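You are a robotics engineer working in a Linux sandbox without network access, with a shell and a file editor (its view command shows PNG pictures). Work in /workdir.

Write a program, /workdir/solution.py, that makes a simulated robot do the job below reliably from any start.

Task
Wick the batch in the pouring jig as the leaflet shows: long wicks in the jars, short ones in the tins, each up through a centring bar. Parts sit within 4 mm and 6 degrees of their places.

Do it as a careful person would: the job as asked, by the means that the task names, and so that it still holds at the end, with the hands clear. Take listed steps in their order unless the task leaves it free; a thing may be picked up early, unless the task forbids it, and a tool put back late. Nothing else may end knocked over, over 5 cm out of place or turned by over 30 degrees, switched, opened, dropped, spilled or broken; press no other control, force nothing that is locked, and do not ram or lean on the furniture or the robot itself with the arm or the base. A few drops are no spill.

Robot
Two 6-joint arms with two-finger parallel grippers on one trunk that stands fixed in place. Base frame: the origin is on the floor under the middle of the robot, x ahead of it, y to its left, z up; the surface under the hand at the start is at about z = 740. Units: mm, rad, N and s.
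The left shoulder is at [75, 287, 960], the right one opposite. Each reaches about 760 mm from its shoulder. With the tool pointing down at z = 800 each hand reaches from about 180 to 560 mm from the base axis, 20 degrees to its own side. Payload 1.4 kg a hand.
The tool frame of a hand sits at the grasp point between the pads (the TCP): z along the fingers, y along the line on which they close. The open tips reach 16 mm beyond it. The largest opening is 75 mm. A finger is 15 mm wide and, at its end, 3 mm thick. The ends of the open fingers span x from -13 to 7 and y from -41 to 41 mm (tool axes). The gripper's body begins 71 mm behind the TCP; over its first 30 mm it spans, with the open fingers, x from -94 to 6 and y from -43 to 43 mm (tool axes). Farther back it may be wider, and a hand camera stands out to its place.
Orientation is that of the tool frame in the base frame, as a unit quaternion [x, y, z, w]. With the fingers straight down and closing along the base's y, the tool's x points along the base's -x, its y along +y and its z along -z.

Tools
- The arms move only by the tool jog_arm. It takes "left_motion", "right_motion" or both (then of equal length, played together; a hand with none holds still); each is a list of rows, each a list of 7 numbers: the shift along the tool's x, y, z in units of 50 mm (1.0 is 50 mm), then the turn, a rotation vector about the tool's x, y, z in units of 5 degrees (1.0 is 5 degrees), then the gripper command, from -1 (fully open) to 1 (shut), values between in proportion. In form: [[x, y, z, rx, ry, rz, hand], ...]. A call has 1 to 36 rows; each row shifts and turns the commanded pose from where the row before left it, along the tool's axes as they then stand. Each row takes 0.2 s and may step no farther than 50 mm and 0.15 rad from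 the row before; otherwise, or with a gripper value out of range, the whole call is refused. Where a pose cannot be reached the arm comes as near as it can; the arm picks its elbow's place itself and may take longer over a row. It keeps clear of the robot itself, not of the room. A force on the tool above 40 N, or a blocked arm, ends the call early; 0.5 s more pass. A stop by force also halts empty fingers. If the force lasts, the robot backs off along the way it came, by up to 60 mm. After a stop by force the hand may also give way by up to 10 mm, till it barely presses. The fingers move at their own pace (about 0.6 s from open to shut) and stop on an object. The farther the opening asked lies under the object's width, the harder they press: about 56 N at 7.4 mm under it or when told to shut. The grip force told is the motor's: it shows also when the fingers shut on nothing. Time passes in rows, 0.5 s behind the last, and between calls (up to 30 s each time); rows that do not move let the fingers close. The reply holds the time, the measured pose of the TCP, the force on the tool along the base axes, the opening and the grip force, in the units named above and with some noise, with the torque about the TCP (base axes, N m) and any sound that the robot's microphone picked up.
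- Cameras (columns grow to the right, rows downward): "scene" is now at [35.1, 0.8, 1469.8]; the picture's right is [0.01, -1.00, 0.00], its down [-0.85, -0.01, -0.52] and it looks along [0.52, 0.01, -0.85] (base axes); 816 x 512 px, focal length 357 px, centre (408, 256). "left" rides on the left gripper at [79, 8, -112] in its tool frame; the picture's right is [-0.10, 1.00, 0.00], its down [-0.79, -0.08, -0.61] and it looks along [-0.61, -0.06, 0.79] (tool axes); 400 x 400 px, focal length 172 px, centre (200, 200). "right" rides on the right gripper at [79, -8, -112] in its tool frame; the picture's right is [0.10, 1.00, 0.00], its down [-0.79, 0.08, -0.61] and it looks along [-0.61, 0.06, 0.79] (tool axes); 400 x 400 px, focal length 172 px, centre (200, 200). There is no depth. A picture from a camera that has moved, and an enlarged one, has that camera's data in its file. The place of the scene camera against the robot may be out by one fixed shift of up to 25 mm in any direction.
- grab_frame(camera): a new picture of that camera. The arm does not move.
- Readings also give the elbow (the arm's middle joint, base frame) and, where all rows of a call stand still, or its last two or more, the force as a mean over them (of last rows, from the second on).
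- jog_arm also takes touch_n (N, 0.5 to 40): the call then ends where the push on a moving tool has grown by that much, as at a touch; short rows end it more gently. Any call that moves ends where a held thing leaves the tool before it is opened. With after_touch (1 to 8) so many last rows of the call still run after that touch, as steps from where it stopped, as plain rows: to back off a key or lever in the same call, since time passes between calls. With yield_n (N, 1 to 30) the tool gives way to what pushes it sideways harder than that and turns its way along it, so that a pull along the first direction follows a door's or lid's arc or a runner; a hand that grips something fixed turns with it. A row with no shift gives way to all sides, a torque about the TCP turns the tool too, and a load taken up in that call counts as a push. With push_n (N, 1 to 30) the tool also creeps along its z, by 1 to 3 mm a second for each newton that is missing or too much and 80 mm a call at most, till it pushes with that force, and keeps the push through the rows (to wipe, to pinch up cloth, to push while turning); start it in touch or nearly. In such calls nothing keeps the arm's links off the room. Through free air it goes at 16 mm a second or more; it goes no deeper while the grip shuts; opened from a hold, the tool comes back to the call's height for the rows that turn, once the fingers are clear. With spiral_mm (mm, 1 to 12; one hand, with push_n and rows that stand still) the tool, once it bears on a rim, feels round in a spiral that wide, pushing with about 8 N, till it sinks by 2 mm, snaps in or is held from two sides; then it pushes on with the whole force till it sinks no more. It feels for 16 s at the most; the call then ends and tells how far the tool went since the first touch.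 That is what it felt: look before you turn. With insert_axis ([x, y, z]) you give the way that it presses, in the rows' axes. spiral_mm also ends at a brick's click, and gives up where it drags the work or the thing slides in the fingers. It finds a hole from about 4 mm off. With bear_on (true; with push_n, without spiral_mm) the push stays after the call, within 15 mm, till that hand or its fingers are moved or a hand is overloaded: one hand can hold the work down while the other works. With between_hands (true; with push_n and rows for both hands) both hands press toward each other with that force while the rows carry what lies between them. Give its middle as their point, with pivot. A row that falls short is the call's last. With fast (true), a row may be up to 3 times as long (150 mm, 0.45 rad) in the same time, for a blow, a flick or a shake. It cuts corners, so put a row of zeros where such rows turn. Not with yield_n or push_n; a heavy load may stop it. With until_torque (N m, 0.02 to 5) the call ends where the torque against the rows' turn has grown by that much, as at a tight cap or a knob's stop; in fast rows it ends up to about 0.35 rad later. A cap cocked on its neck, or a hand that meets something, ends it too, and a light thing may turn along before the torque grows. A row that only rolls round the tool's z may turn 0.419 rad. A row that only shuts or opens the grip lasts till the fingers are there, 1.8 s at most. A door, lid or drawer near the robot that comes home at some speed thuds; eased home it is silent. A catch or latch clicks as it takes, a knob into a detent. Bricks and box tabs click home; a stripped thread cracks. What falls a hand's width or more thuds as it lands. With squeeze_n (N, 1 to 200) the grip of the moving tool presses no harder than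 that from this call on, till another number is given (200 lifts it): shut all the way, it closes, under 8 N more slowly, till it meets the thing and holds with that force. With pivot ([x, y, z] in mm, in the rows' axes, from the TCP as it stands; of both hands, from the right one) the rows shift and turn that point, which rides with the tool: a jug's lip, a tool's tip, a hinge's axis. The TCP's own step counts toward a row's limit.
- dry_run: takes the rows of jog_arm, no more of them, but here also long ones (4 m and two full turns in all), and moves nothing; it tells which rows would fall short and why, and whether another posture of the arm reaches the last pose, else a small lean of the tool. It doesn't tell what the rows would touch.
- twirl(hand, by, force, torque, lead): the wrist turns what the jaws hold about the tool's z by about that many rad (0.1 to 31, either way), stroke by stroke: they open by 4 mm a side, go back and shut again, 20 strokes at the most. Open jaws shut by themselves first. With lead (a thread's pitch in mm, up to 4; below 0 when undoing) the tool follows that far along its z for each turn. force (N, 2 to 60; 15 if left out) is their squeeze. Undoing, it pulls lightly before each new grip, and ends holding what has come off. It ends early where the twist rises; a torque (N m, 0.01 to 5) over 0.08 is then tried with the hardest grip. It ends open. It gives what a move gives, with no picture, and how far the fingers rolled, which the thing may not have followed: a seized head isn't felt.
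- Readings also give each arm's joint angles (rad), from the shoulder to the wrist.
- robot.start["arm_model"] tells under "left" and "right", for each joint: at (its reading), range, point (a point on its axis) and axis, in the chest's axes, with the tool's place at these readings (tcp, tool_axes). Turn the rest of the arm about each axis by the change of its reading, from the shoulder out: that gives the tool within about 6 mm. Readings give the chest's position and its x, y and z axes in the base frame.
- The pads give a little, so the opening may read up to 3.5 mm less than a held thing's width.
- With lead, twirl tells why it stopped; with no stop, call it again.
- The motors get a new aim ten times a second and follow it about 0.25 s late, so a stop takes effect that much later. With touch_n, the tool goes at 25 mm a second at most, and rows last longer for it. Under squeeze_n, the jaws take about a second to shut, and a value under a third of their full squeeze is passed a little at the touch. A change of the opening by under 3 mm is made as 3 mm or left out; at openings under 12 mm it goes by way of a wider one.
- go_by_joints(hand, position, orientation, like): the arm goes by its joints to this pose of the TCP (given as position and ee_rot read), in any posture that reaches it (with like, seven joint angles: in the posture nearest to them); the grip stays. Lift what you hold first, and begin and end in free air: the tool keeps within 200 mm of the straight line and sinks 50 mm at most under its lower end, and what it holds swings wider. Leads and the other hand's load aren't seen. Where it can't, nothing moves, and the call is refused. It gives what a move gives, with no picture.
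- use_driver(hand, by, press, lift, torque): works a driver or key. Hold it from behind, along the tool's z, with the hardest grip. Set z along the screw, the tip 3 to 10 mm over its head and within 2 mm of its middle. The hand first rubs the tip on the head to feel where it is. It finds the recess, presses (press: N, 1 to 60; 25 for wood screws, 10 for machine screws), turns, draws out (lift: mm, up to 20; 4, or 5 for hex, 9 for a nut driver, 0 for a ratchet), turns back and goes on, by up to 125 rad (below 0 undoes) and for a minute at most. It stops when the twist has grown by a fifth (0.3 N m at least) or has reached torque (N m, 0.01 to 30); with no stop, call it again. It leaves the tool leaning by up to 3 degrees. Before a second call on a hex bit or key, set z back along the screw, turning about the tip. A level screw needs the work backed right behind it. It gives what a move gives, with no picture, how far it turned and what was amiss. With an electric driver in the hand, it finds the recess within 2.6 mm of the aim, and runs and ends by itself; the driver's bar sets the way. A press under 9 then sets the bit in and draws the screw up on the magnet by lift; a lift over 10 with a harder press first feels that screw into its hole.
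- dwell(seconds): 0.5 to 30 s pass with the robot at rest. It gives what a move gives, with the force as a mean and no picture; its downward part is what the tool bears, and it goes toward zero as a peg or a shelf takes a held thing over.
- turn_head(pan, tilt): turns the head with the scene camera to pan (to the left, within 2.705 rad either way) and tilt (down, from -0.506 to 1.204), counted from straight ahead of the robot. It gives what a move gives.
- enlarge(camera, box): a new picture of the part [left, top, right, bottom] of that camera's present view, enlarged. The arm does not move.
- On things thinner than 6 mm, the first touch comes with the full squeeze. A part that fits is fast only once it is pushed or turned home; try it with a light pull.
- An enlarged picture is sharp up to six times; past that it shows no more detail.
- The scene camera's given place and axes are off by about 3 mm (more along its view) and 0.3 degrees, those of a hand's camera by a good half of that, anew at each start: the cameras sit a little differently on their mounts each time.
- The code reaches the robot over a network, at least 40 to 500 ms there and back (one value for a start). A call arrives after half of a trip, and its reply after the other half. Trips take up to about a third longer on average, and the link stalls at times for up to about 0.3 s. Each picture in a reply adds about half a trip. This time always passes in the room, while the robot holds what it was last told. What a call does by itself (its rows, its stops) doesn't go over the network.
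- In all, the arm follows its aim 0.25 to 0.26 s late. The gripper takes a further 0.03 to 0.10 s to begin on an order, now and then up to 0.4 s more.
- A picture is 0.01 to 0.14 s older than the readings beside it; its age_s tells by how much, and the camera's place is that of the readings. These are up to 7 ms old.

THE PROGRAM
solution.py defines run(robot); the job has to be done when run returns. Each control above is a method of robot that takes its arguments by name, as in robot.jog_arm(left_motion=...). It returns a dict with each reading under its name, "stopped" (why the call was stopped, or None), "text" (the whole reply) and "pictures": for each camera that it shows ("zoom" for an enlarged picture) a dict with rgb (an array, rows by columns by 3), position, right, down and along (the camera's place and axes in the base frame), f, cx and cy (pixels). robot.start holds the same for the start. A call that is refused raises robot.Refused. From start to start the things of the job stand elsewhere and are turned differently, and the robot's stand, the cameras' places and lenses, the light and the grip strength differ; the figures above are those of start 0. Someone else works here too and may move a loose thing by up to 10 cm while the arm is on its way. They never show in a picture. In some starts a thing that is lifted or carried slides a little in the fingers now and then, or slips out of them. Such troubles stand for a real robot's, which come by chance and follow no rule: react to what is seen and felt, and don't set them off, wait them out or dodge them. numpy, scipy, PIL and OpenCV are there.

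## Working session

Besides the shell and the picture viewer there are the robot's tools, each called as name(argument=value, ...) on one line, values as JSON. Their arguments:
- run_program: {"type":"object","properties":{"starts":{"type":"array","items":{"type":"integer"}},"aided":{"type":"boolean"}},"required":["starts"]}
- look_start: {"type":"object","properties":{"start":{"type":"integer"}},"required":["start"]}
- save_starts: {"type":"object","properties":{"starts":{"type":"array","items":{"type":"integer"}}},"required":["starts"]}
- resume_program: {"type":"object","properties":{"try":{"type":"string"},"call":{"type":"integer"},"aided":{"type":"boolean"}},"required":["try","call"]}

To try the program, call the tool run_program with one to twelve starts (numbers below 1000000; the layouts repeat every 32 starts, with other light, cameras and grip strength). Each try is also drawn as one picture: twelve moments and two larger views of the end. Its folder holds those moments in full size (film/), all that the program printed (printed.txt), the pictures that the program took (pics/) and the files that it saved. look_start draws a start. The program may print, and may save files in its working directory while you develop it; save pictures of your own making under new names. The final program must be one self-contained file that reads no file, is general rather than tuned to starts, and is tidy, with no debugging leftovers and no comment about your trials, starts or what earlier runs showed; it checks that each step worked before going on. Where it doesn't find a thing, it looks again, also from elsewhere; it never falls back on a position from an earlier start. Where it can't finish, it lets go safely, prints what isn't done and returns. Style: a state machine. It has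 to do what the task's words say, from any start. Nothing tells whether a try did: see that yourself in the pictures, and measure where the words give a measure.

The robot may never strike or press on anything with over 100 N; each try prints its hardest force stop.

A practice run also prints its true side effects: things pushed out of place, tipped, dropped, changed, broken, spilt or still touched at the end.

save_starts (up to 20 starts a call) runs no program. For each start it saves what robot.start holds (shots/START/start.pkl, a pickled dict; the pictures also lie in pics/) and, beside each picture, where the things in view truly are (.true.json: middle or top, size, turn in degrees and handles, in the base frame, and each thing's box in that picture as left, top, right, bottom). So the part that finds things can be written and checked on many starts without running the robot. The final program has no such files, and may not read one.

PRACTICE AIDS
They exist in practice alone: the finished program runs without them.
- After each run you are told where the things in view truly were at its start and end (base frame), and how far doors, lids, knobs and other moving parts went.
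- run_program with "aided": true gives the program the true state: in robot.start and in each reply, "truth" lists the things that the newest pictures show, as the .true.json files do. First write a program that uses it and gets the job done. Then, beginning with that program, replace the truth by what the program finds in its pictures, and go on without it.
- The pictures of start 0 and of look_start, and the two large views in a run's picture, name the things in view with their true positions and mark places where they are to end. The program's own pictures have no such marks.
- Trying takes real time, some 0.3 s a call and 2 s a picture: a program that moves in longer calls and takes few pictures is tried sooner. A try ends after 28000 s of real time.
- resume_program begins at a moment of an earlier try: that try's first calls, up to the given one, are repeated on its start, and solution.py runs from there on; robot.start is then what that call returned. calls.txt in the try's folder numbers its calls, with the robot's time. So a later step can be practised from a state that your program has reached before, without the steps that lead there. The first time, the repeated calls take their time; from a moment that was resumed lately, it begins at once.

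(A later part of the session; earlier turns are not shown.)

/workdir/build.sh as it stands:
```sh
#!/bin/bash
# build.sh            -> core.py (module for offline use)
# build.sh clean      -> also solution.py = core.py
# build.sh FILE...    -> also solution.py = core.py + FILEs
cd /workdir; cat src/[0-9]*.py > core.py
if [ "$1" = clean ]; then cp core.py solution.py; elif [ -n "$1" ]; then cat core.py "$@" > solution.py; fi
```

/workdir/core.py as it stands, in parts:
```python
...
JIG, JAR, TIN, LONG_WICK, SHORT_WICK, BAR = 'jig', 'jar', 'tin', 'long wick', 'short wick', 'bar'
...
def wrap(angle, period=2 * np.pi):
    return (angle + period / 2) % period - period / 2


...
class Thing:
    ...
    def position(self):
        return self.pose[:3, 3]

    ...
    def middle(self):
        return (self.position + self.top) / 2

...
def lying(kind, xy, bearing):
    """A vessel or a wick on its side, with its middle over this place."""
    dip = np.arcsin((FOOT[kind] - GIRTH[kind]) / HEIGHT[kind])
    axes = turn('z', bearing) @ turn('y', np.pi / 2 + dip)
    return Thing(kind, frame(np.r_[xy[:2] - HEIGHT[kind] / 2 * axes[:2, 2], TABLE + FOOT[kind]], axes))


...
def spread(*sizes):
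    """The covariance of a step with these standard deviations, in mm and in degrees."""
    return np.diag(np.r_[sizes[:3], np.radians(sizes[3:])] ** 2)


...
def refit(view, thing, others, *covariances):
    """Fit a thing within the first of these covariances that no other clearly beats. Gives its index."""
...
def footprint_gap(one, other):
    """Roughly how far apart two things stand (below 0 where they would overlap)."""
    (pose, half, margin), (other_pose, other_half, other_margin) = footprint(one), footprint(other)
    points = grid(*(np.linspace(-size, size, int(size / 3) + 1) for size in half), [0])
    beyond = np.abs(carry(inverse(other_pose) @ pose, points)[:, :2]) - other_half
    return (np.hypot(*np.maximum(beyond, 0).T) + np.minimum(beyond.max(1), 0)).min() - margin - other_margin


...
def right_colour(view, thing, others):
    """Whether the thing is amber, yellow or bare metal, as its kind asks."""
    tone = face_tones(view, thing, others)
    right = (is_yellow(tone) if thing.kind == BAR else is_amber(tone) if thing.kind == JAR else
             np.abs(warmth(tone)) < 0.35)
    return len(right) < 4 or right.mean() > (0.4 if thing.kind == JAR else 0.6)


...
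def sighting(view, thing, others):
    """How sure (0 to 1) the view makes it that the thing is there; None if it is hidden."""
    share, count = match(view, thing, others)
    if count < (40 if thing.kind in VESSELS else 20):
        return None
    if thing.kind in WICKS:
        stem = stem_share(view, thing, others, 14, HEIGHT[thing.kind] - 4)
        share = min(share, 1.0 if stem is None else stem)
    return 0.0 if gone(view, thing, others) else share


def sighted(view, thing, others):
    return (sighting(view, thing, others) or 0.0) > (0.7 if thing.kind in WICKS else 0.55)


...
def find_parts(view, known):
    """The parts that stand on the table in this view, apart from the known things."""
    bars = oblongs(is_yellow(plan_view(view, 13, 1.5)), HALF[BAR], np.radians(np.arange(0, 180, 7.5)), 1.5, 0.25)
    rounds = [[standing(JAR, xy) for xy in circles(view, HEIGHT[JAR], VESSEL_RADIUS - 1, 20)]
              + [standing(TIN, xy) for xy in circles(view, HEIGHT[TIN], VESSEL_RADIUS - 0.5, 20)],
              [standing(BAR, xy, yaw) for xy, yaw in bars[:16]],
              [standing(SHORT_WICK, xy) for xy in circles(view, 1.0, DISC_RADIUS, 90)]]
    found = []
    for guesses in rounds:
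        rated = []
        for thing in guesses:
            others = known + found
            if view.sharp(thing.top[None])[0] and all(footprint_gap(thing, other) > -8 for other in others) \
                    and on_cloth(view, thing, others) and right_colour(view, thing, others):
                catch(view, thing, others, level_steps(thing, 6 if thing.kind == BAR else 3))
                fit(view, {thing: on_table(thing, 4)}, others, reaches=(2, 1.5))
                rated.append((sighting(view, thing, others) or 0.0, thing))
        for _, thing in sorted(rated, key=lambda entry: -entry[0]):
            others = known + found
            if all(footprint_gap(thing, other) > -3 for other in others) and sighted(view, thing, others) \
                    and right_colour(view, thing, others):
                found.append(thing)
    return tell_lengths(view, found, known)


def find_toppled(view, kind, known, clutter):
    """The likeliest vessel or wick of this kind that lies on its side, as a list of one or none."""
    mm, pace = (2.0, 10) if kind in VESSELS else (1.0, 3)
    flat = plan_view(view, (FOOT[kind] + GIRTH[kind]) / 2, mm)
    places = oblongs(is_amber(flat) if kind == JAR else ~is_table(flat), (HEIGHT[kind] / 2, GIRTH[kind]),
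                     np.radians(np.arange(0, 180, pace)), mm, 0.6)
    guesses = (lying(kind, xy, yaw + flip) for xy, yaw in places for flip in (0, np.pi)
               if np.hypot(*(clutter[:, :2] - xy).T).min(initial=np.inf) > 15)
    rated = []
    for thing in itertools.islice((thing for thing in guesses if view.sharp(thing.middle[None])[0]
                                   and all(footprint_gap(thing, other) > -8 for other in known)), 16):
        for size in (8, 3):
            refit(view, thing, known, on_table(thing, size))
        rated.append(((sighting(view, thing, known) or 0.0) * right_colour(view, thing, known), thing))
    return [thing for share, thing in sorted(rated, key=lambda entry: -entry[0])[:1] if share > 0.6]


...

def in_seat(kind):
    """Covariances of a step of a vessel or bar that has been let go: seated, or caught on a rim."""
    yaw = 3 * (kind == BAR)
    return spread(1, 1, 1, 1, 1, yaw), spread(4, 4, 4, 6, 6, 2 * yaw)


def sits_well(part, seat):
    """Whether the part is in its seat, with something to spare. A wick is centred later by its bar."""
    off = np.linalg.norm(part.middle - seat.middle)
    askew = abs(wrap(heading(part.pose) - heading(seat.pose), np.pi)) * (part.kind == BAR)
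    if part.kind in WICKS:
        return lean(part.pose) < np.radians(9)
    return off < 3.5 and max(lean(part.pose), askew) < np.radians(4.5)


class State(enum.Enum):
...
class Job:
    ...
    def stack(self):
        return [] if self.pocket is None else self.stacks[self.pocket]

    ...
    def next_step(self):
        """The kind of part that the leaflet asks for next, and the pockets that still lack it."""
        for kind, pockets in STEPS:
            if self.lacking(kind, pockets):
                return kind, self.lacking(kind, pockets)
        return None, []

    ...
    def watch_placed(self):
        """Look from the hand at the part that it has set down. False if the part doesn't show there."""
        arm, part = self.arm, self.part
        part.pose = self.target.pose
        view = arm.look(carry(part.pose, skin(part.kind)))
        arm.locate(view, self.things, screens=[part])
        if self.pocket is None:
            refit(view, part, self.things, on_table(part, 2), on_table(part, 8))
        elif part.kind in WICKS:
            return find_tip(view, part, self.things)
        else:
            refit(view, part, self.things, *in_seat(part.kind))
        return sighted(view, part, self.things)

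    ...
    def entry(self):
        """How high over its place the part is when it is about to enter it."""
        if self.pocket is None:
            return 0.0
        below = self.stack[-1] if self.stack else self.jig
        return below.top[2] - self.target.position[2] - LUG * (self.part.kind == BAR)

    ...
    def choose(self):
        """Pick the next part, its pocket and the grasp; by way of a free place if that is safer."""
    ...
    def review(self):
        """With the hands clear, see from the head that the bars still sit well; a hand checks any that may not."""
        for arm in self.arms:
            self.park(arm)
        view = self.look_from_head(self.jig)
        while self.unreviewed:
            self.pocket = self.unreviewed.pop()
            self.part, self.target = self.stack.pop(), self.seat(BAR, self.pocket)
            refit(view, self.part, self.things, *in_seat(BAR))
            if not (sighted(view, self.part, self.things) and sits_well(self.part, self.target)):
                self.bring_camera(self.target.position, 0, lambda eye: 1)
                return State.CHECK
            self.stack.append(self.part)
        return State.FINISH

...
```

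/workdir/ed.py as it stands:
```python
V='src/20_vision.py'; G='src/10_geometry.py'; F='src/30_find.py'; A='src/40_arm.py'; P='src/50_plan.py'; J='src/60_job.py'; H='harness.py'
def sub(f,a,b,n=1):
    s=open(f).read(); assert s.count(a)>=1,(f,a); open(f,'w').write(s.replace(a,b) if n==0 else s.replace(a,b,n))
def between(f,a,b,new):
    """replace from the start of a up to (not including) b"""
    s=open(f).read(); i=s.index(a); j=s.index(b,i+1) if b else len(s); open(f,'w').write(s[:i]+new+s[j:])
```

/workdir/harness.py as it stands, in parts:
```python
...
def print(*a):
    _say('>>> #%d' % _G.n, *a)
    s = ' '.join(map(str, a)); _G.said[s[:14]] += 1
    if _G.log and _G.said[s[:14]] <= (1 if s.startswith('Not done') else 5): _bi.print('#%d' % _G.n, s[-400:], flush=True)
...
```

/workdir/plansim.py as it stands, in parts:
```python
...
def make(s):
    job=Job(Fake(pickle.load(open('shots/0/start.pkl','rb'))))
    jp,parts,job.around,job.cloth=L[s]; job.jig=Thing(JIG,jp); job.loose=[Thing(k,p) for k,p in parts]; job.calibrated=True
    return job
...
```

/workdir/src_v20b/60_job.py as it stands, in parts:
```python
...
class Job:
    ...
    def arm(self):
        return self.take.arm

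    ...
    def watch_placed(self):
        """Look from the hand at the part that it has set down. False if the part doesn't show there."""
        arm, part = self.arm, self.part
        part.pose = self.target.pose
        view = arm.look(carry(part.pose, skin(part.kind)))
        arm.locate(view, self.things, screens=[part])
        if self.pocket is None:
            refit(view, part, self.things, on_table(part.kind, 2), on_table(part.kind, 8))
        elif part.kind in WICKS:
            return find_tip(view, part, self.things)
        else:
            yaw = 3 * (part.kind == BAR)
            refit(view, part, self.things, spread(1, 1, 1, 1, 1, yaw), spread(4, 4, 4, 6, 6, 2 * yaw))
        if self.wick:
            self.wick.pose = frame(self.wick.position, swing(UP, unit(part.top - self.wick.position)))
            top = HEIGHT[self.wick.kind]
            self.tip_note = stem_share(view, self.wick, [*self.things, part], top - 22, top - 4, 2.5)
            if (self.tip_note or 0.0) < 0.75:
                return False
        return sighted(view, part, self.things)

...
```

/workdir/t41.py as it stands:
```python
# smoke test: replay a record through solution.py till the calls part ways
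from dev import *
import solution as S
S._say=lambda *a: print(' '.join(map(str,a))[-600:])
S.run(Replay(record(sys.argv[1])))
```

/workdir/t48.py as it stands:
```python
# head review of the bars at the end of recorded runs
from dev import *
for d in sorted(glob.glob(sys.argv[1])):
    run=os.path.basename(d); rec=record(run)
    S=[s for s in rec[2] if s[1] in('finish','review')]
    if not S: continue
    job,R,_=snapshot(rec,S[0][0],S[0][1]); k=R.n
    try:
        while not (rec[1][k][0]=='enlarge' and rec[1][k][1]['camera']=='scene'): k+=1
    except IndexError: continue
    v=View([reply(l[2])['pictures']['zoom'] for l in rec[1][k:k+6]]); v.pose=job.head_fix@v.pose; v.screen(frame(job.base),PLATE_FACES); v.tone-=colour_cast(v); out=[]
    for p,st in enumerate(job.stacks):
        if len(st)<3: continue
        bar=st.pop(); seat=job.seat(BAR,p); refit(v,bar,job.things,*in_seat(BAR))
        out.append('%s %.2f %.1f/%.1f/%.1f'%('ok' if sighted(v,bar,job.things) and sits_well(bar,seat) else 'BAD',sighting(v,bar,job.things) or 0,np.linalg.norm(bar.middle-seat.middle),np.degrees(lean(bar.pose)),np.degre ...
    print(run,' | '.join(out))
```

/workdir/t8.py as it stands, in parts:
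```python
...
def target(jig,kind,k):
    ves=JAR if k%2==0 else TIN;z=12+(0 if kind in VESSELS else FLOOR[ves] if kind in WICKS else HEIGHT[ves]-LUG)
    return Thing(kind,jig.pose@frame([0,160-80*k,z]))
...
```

View /workdir/v/m.png

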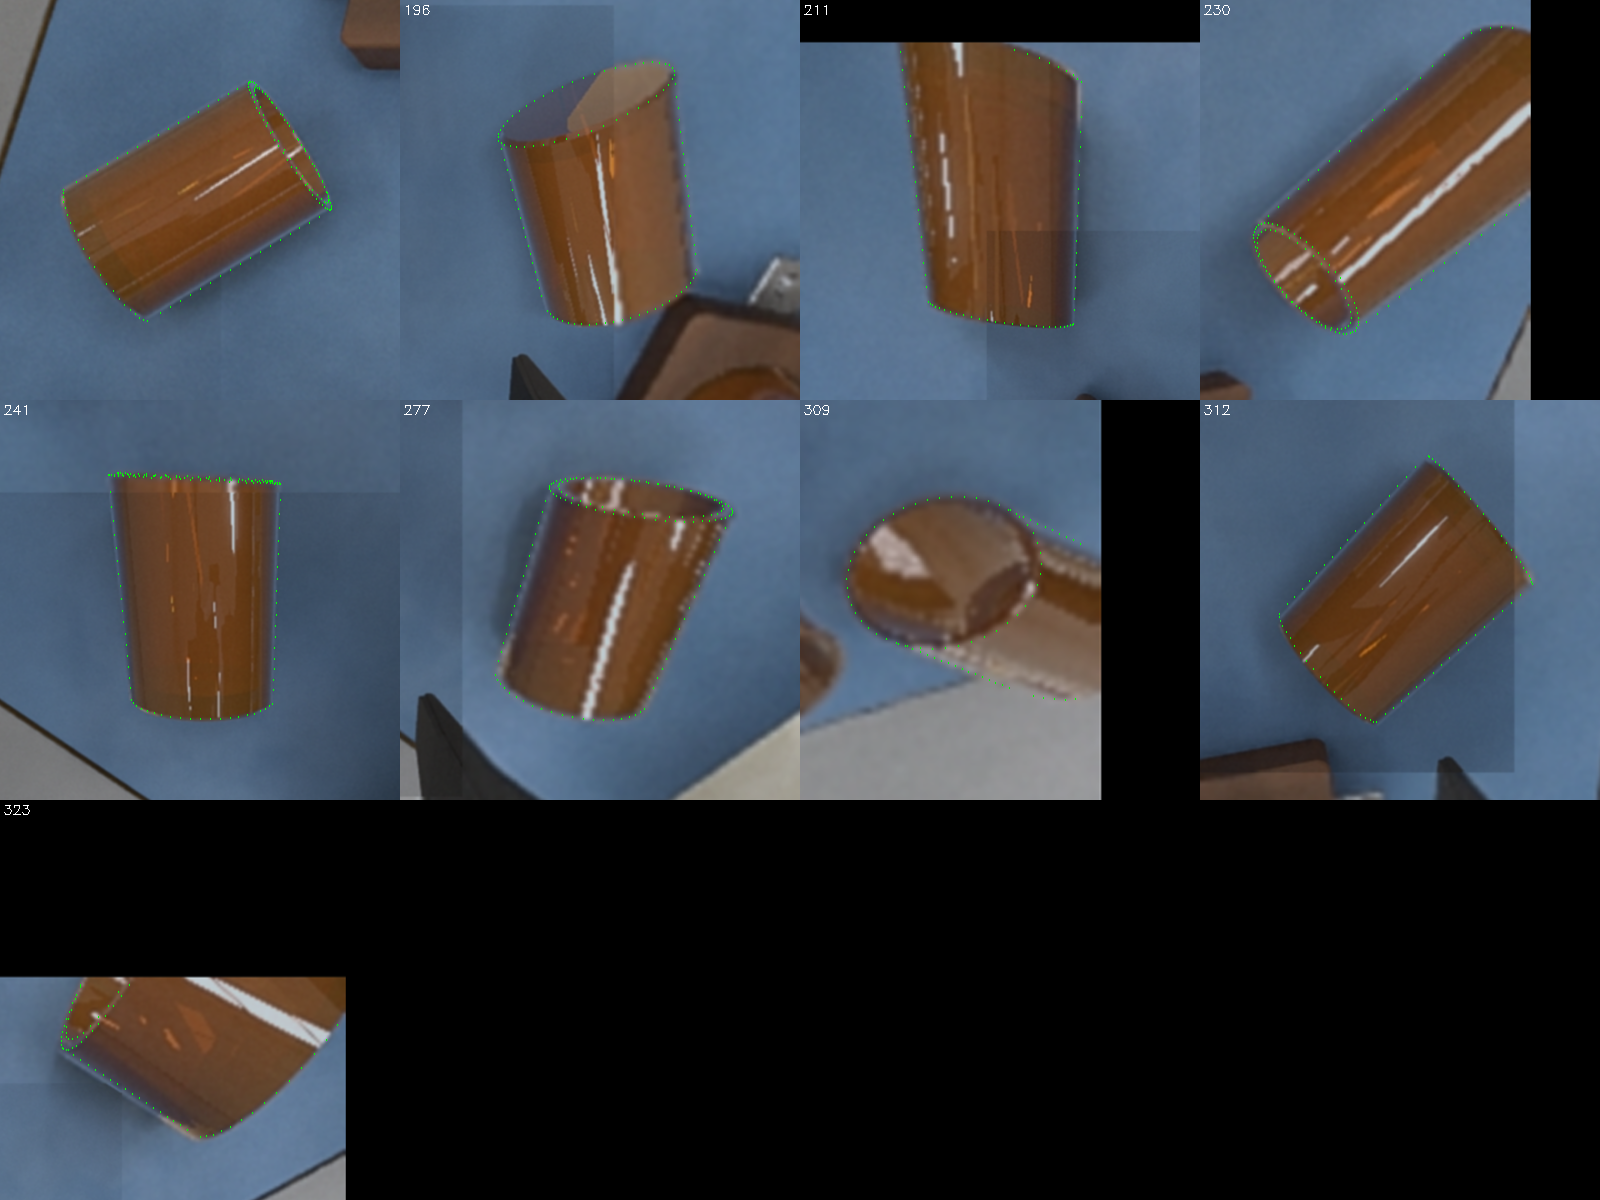

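```bash
cd /workdir; export OMP_NUM_THREADS=1 OPENBLAS_NUM_THREADS=1; python - <<'EOF'
from ed import *
sub(F,"        share = min(share, 1.0 if stem is None else stem)\n","""        if stem is None and thing.toppled:
            return None
        share = min(share, 1.0 if stem is None else stem)
""")
sub(J,"            refit(view, self.part, self.things, *in_seat(BAR))\n","            refit(view, self.part, self.things, spread(2, 2, 1, 1, 1, 3))\n")
sub(J,"            refit(view, part, self.things, *in_seat(part.kind))\n","""            yaw = 3 * (part.kind == BAR)
            refit(view, part, self.things, spread(1, 1, 1, 1, 1, yaw), spread(4, 4, 4, 6, 6, 2 * yaw))
""")
between(J,"def in_seat(","def sits_well(","")
sub('t48.py',"*in_seat(BAR)","spread(2,2,1,1,1,3)")
EOF
./build.sh; python t48.py 'runs/020_*' | grep -c BAD; python t49.py | head -4; cat > t50.py <<'EOF'
from plansim import *
def topple(arg):
    s,kind,seed=arg; job=make(s); rng=np.random.default_rng(seed); out=[]; core.print=lambda *a: out.append('!!'+' '.join(map(str,a)))
    while True:
        r=job.choose()
        if r is not State.APPROACH: return out
        if job.part.kind==kind and job.next_step()[0]==kind: break
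        job.part.pose=job.target.pose
        if job.pocket is not None: job.loose.remove(job.part); job.stack.append(job.part)
    part=job.part
    for k in range(30):
        b=rng.uniform(0,6.28); t=lying(kind,part.position[:2]+55*np.r_[np.cos(b),np.sin(b)],b)
        if all(footprint_gap(t,o)>2 for o in job.things if o is not part) and np.hypot(*(job.around-t.middle)[:,:2].T).min()>40 and t.middle[0]>190: break
    part.pose=t.pose; head='%d %s %s b%.0f:'%(s,kind,t.middle[:2].round(),np.degrees(wrap(b))); t0=time.process_time()
    for k in range(12):
        r=job.choose()
        if r is not State.APPROACH: break
        t,p=job.take,job.put
        out.append('%s%s%s t%.0f g%.0f/%.0f'%('*' if job.part is part else '',t.arm.name[0],'>L' if job.target.toppled else '>' if job.pocket is None else job.pocket,np.degrees(t.style.tilt),t.gap,p.gap))
        job.part.pose=job.target.pose
        if job.pocket is not None:
            job.loose.remove(job.part); job.stack.append(job.part)
            if job.part is part: break
    return head+' | '.join(out)+'  %.0fs'%(time.process_time()-t0)
if __name__=='__main__':
    import multiprocessing as mp
    kind=sys.argv[1]
    for r in mp.Pool(2).imap(topple,[(s,kind,s) for s in range(0,32,int(sys.argv[2]))]): print(r,flush=True)
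EOF
python t50.py jar 2; python t50.py 'short wick' 4
```

```text
1
jar [(array([293.7 , 351.24, 767.  ]), np.float64(-53.68295083668181), 0.8974358974358975)] 0.3687352350000004
tin [] 1.3362668930000003
long wick [(array([543.74, 439.36, 745.8 ]), np.float64(3.300755908655955), 0.6197183098591549)] 5.541708236
short wick [] 8.723224711
0 jar [ 260. -130.] b-131:l0 t0 g18/15 | l2 t24 g20/16 | !!Setback: no hand can take the jar  5s
2 jar [230. 337.] b94:l0 t0 g41/17 | l2 t0 g18/18 | *l>L t-114 g-0/16 | *l4 t56 g12/20  15s
4 jar [534. 235.] b-21:l0 t0 g35/16 | l2 t24 g41/17 | *l>L t114 g13/16 | *l4 t56 g12/13  17s
6 jar [568. 368.] b-5:*l>L t114 g28/12 | l0 t0 g23/45 | l2 t0 g27/33 | *r4 t56 g12/14  15s
8 jar [410. 446.] b118:l0 t8 g16/19 | l2 t32 g18/18 | *l4 t56 g12/14  9s
10 jar [250. 279.] b-175:l2 t0 g31/16 | l0 t0 g36/36 | *l>L t-90 g13/18 | *l4 t56 g12/14  17s
12 jar [348. 288.] b90:r4 t0 g16/17 | r2 t32 g32/15 | *l0 t56 g12/15  11s
14 jar [483. 373.] b130:r4 t0 g18/28 | l2 t24 g47/18 | *l0 t56 g12/20  11s
16 jar [ 483. -186.] b-156:r4 t-12 g25/26 | l0 t24 g29/19 | *r>L t-90 g8/33 | *r2 t64 g13/17  17s
18 jar [564. 204.] b30:r4 t24 g41/18 | l0 t32 g33/13 | *l>L t114 g8/19 | *l2 t56 g12/18  16s
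20 jar [ 596. -240.] b44:r4 t0 g18/23 | l0 t-12 g31/23 | *r>L t132 g4/17 | *l2 t56 g12/25  16s
22 jar [292. 225.] b165:l0 t24 g27/18 | r4 t32 g34/14 | *l>L t-90 g12/12 | *l2 t56 g12/25  16s
24 jar [547. 141.] b-45:l2 t0 g47/20 | l0 t0 g39/42 | *l>L t114 g5/12 | *l4 t64 g12/5  15s
26 jar [467. 281.] b84:l0 t0 g18/33 | l2 t32 g36/13 | *l4 t56 g12/20  10s
28 jar [ 560. -140.] b-53:r4 t-12 g18/26 | l0 t32 g35/19 | *r>L t-114 g6/15 | *r2 t64 g13/18  17s
30 jar [519. 260.] b85:l2 t24 g39/18 | l0 t24 g30/18 | *l>L t-66 g4/15 | *r4 t-38 g12/9  16s
0 short wick [420. 262.] b-131:l> t38 g50/60 | l1 t0 g30/9 | *r> t-44 g1/11 | *r3 t0 g45/9  14s
4 short wick [537. 146.] b-21:l1 t0 g55/9 | *l>L t114 g16/38 | *l> t-44 g1/11 | *l3 t0 g26/9  17s
8 short wick [296. 299.] b-5:l1 t0 g18/9 | *l>L t90 g-0/36 | *l> t-44 g1/11 | *r3 t0 g27/9  15s
12 short wick [527. 224.] b90:l1 t24 g63/9 | *l> t-44 g1/10 | *r3 t0 g24/9  10s
16 short wick [ 254. -139.] b-156:l1 t0 g37/9 | *l>L t-114 g-0/22 | *l> t-44 g1/11 | *r3 t0 g21/9  17s
20 short wick [492. 193.] b44:l1 t0 g24/9 | *l>L t90 g12/42 | *l> t-44 g1/11 | *l3 t-12 g43/10  16s
24 short wick [371. 400.] b119:l1 t24 g24/9 | *l> t-44 g1/11 | *l3 t0 g36/9  9s
28 short wick [ 308. -175.] b-84:l1 t0 g34/9 | *r>L t-90 g13/38 | *r> t-44 g1/11 | *r3 t0 g46/9  19s
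```

```bash
cd /workdir; export OMP_NUM_THREADS=1 OPENBLAS_NUM_THREADS=1; python - <<'EOF'
from ed import *
sub(F,"""        rated.append(((sighting(view, thing, known) or 0.0) * right_colour(view, thing, known), thing))
    return [thing for share, thing in sorted(rated, key=lambda entry: -entry[0])[:1] if share > 0.6]
""","""        if sighted(view, thing, known) and right_colour(view, thing, known):
            found.append(thing)
    return sorted(found, key=lambda thing: -sighting(view, thing, known))[:1]
""")
sub(F,"""    rated = []
    for thing in itertools.islice((thing""","""    found = []
    for thing in itertools.islice((thing""")
EOF
./build.sh harness.py; python t49.py | head -4; python plansim.py 17 2 9 19 21 22 27 28 29 30 31; python t41.py 020_start65 | head -12
```

```text
jar [(array([293.7 , 351.24, 767.  ]), np.float64(-53.68295083668181), 0.8974358974358975)] 0.37081268199999995
tin [] 1.3292821189999997
long wick [] 5.6319114169999995
short wick [] 8.901836122
17 T3t32g12/6 T1t-12g12/6 J0 J2 J4t24 S1 S3 L>t44 L0 L>t44 L2 L>t72 L4t-12 B1 B3 B2t-12 B0t-32Esg5/42 B>t32s B4t32 | 50s max 9
 2 B>t16Esg4/16 T1g14/6 T3g27/6 J0 J2 J4t24 S3 S1t24 L4 L2 L> L0 B3t16 B1t24 B0 B4 B2t38 | 35s max 9
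 9 B> T3g15/6 T1g14/6 J4 J0 J2t16 S1 S3t32 L4 L2 L0t-12 B1 B3 B4t-12 B2 B0t32 | 40s max 11
19 T3g21/6 T1t16g10/5 J4t24 J0t24 J2t32 S1 S> S3 L4 L2 L0t-12 B3 B1 B0 B4t16g3/38 B2Esg1/47 | 51s max 12
21 T3g14/6 T1t-12g16/6 J0 J4t24 J2t32 S3 S1 L4 L2 L0t-12 B3 B1 B4t16 B2t24g7/38 B0t32Es | 35s max 12
22 T1t32g17/6 T3t24g7/5 J0 J2t24 J4t32 S3 S1 L4 L2t-12 L> L0 B1 B3 B0 B4 B2t32 | 32s max 5
27 T3g14/6 T1t24g14/5 J4 J0 J2t-12 S1 S3t24 L4 L2 !!Setback: no long wick is in view | 19s max 3
28 T3g15/6 T1t16g9/5 J4 J2t-12 J0t32 S3 S1 L4 L2 L0t-12 B1 B3t-12 B0t-12 B4t-12 B>t-12s B2 | 40s max 12
29 T1g16/6 T3t-12g21/6 J2 J0 J4t24 S1 S3t-12 L4 L2 L0t24 B1 B3 B0 B2t24g7/38 B>t-12s B4 | 37s max 12
30 T3t24g13/5 T1t32g18/6 J0 J2t24 J4t24 S1 S3 L4 L2t-12 L> L0 B1 B3 B4 B0 B2 | 32s max 5
31 T1g15/6 T3g10/6 J4 J0t16 J2t32 S1 S3t24 L4 L2 L> L0 B1 B3 B0 B4 B2 | 31s max 5
#12 SURVEY {'jar': 3, 'tin': 2, 'bar': 5, 'short wick': 2, 'long wick': 3} [0, 0, 0, 0, 0]
_quat().tolist(),
                                      ^^^^^^^^^^^^^^^^^^^^^^^^^^^^^^^^^^^^^^^^^^^^^^^^^^^^^^^^^^^^^^^^^^
                                      like=np.insert(joints, 2, 0).tolist()))
                                      ^^^^^^^^^^^^^^^^^^^^^^^^^^^^^^^^^^^^^^
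  File "/workdir/solution.py", line 2000, in call
    try: r = getattr(s._r, name)(**kw)
             ~~~~~~~~~~~~~~~~~~~^^^^^^
  File "/workdir/dev.py", line 45, in call
    nm,k,r=s.log[s.n]; assert nm==name,(s.n,nm,name); s.n+=1
                              ^^^^^^^^
AssertionError: (13, 'grab_frame', 'go_by_joints')
```

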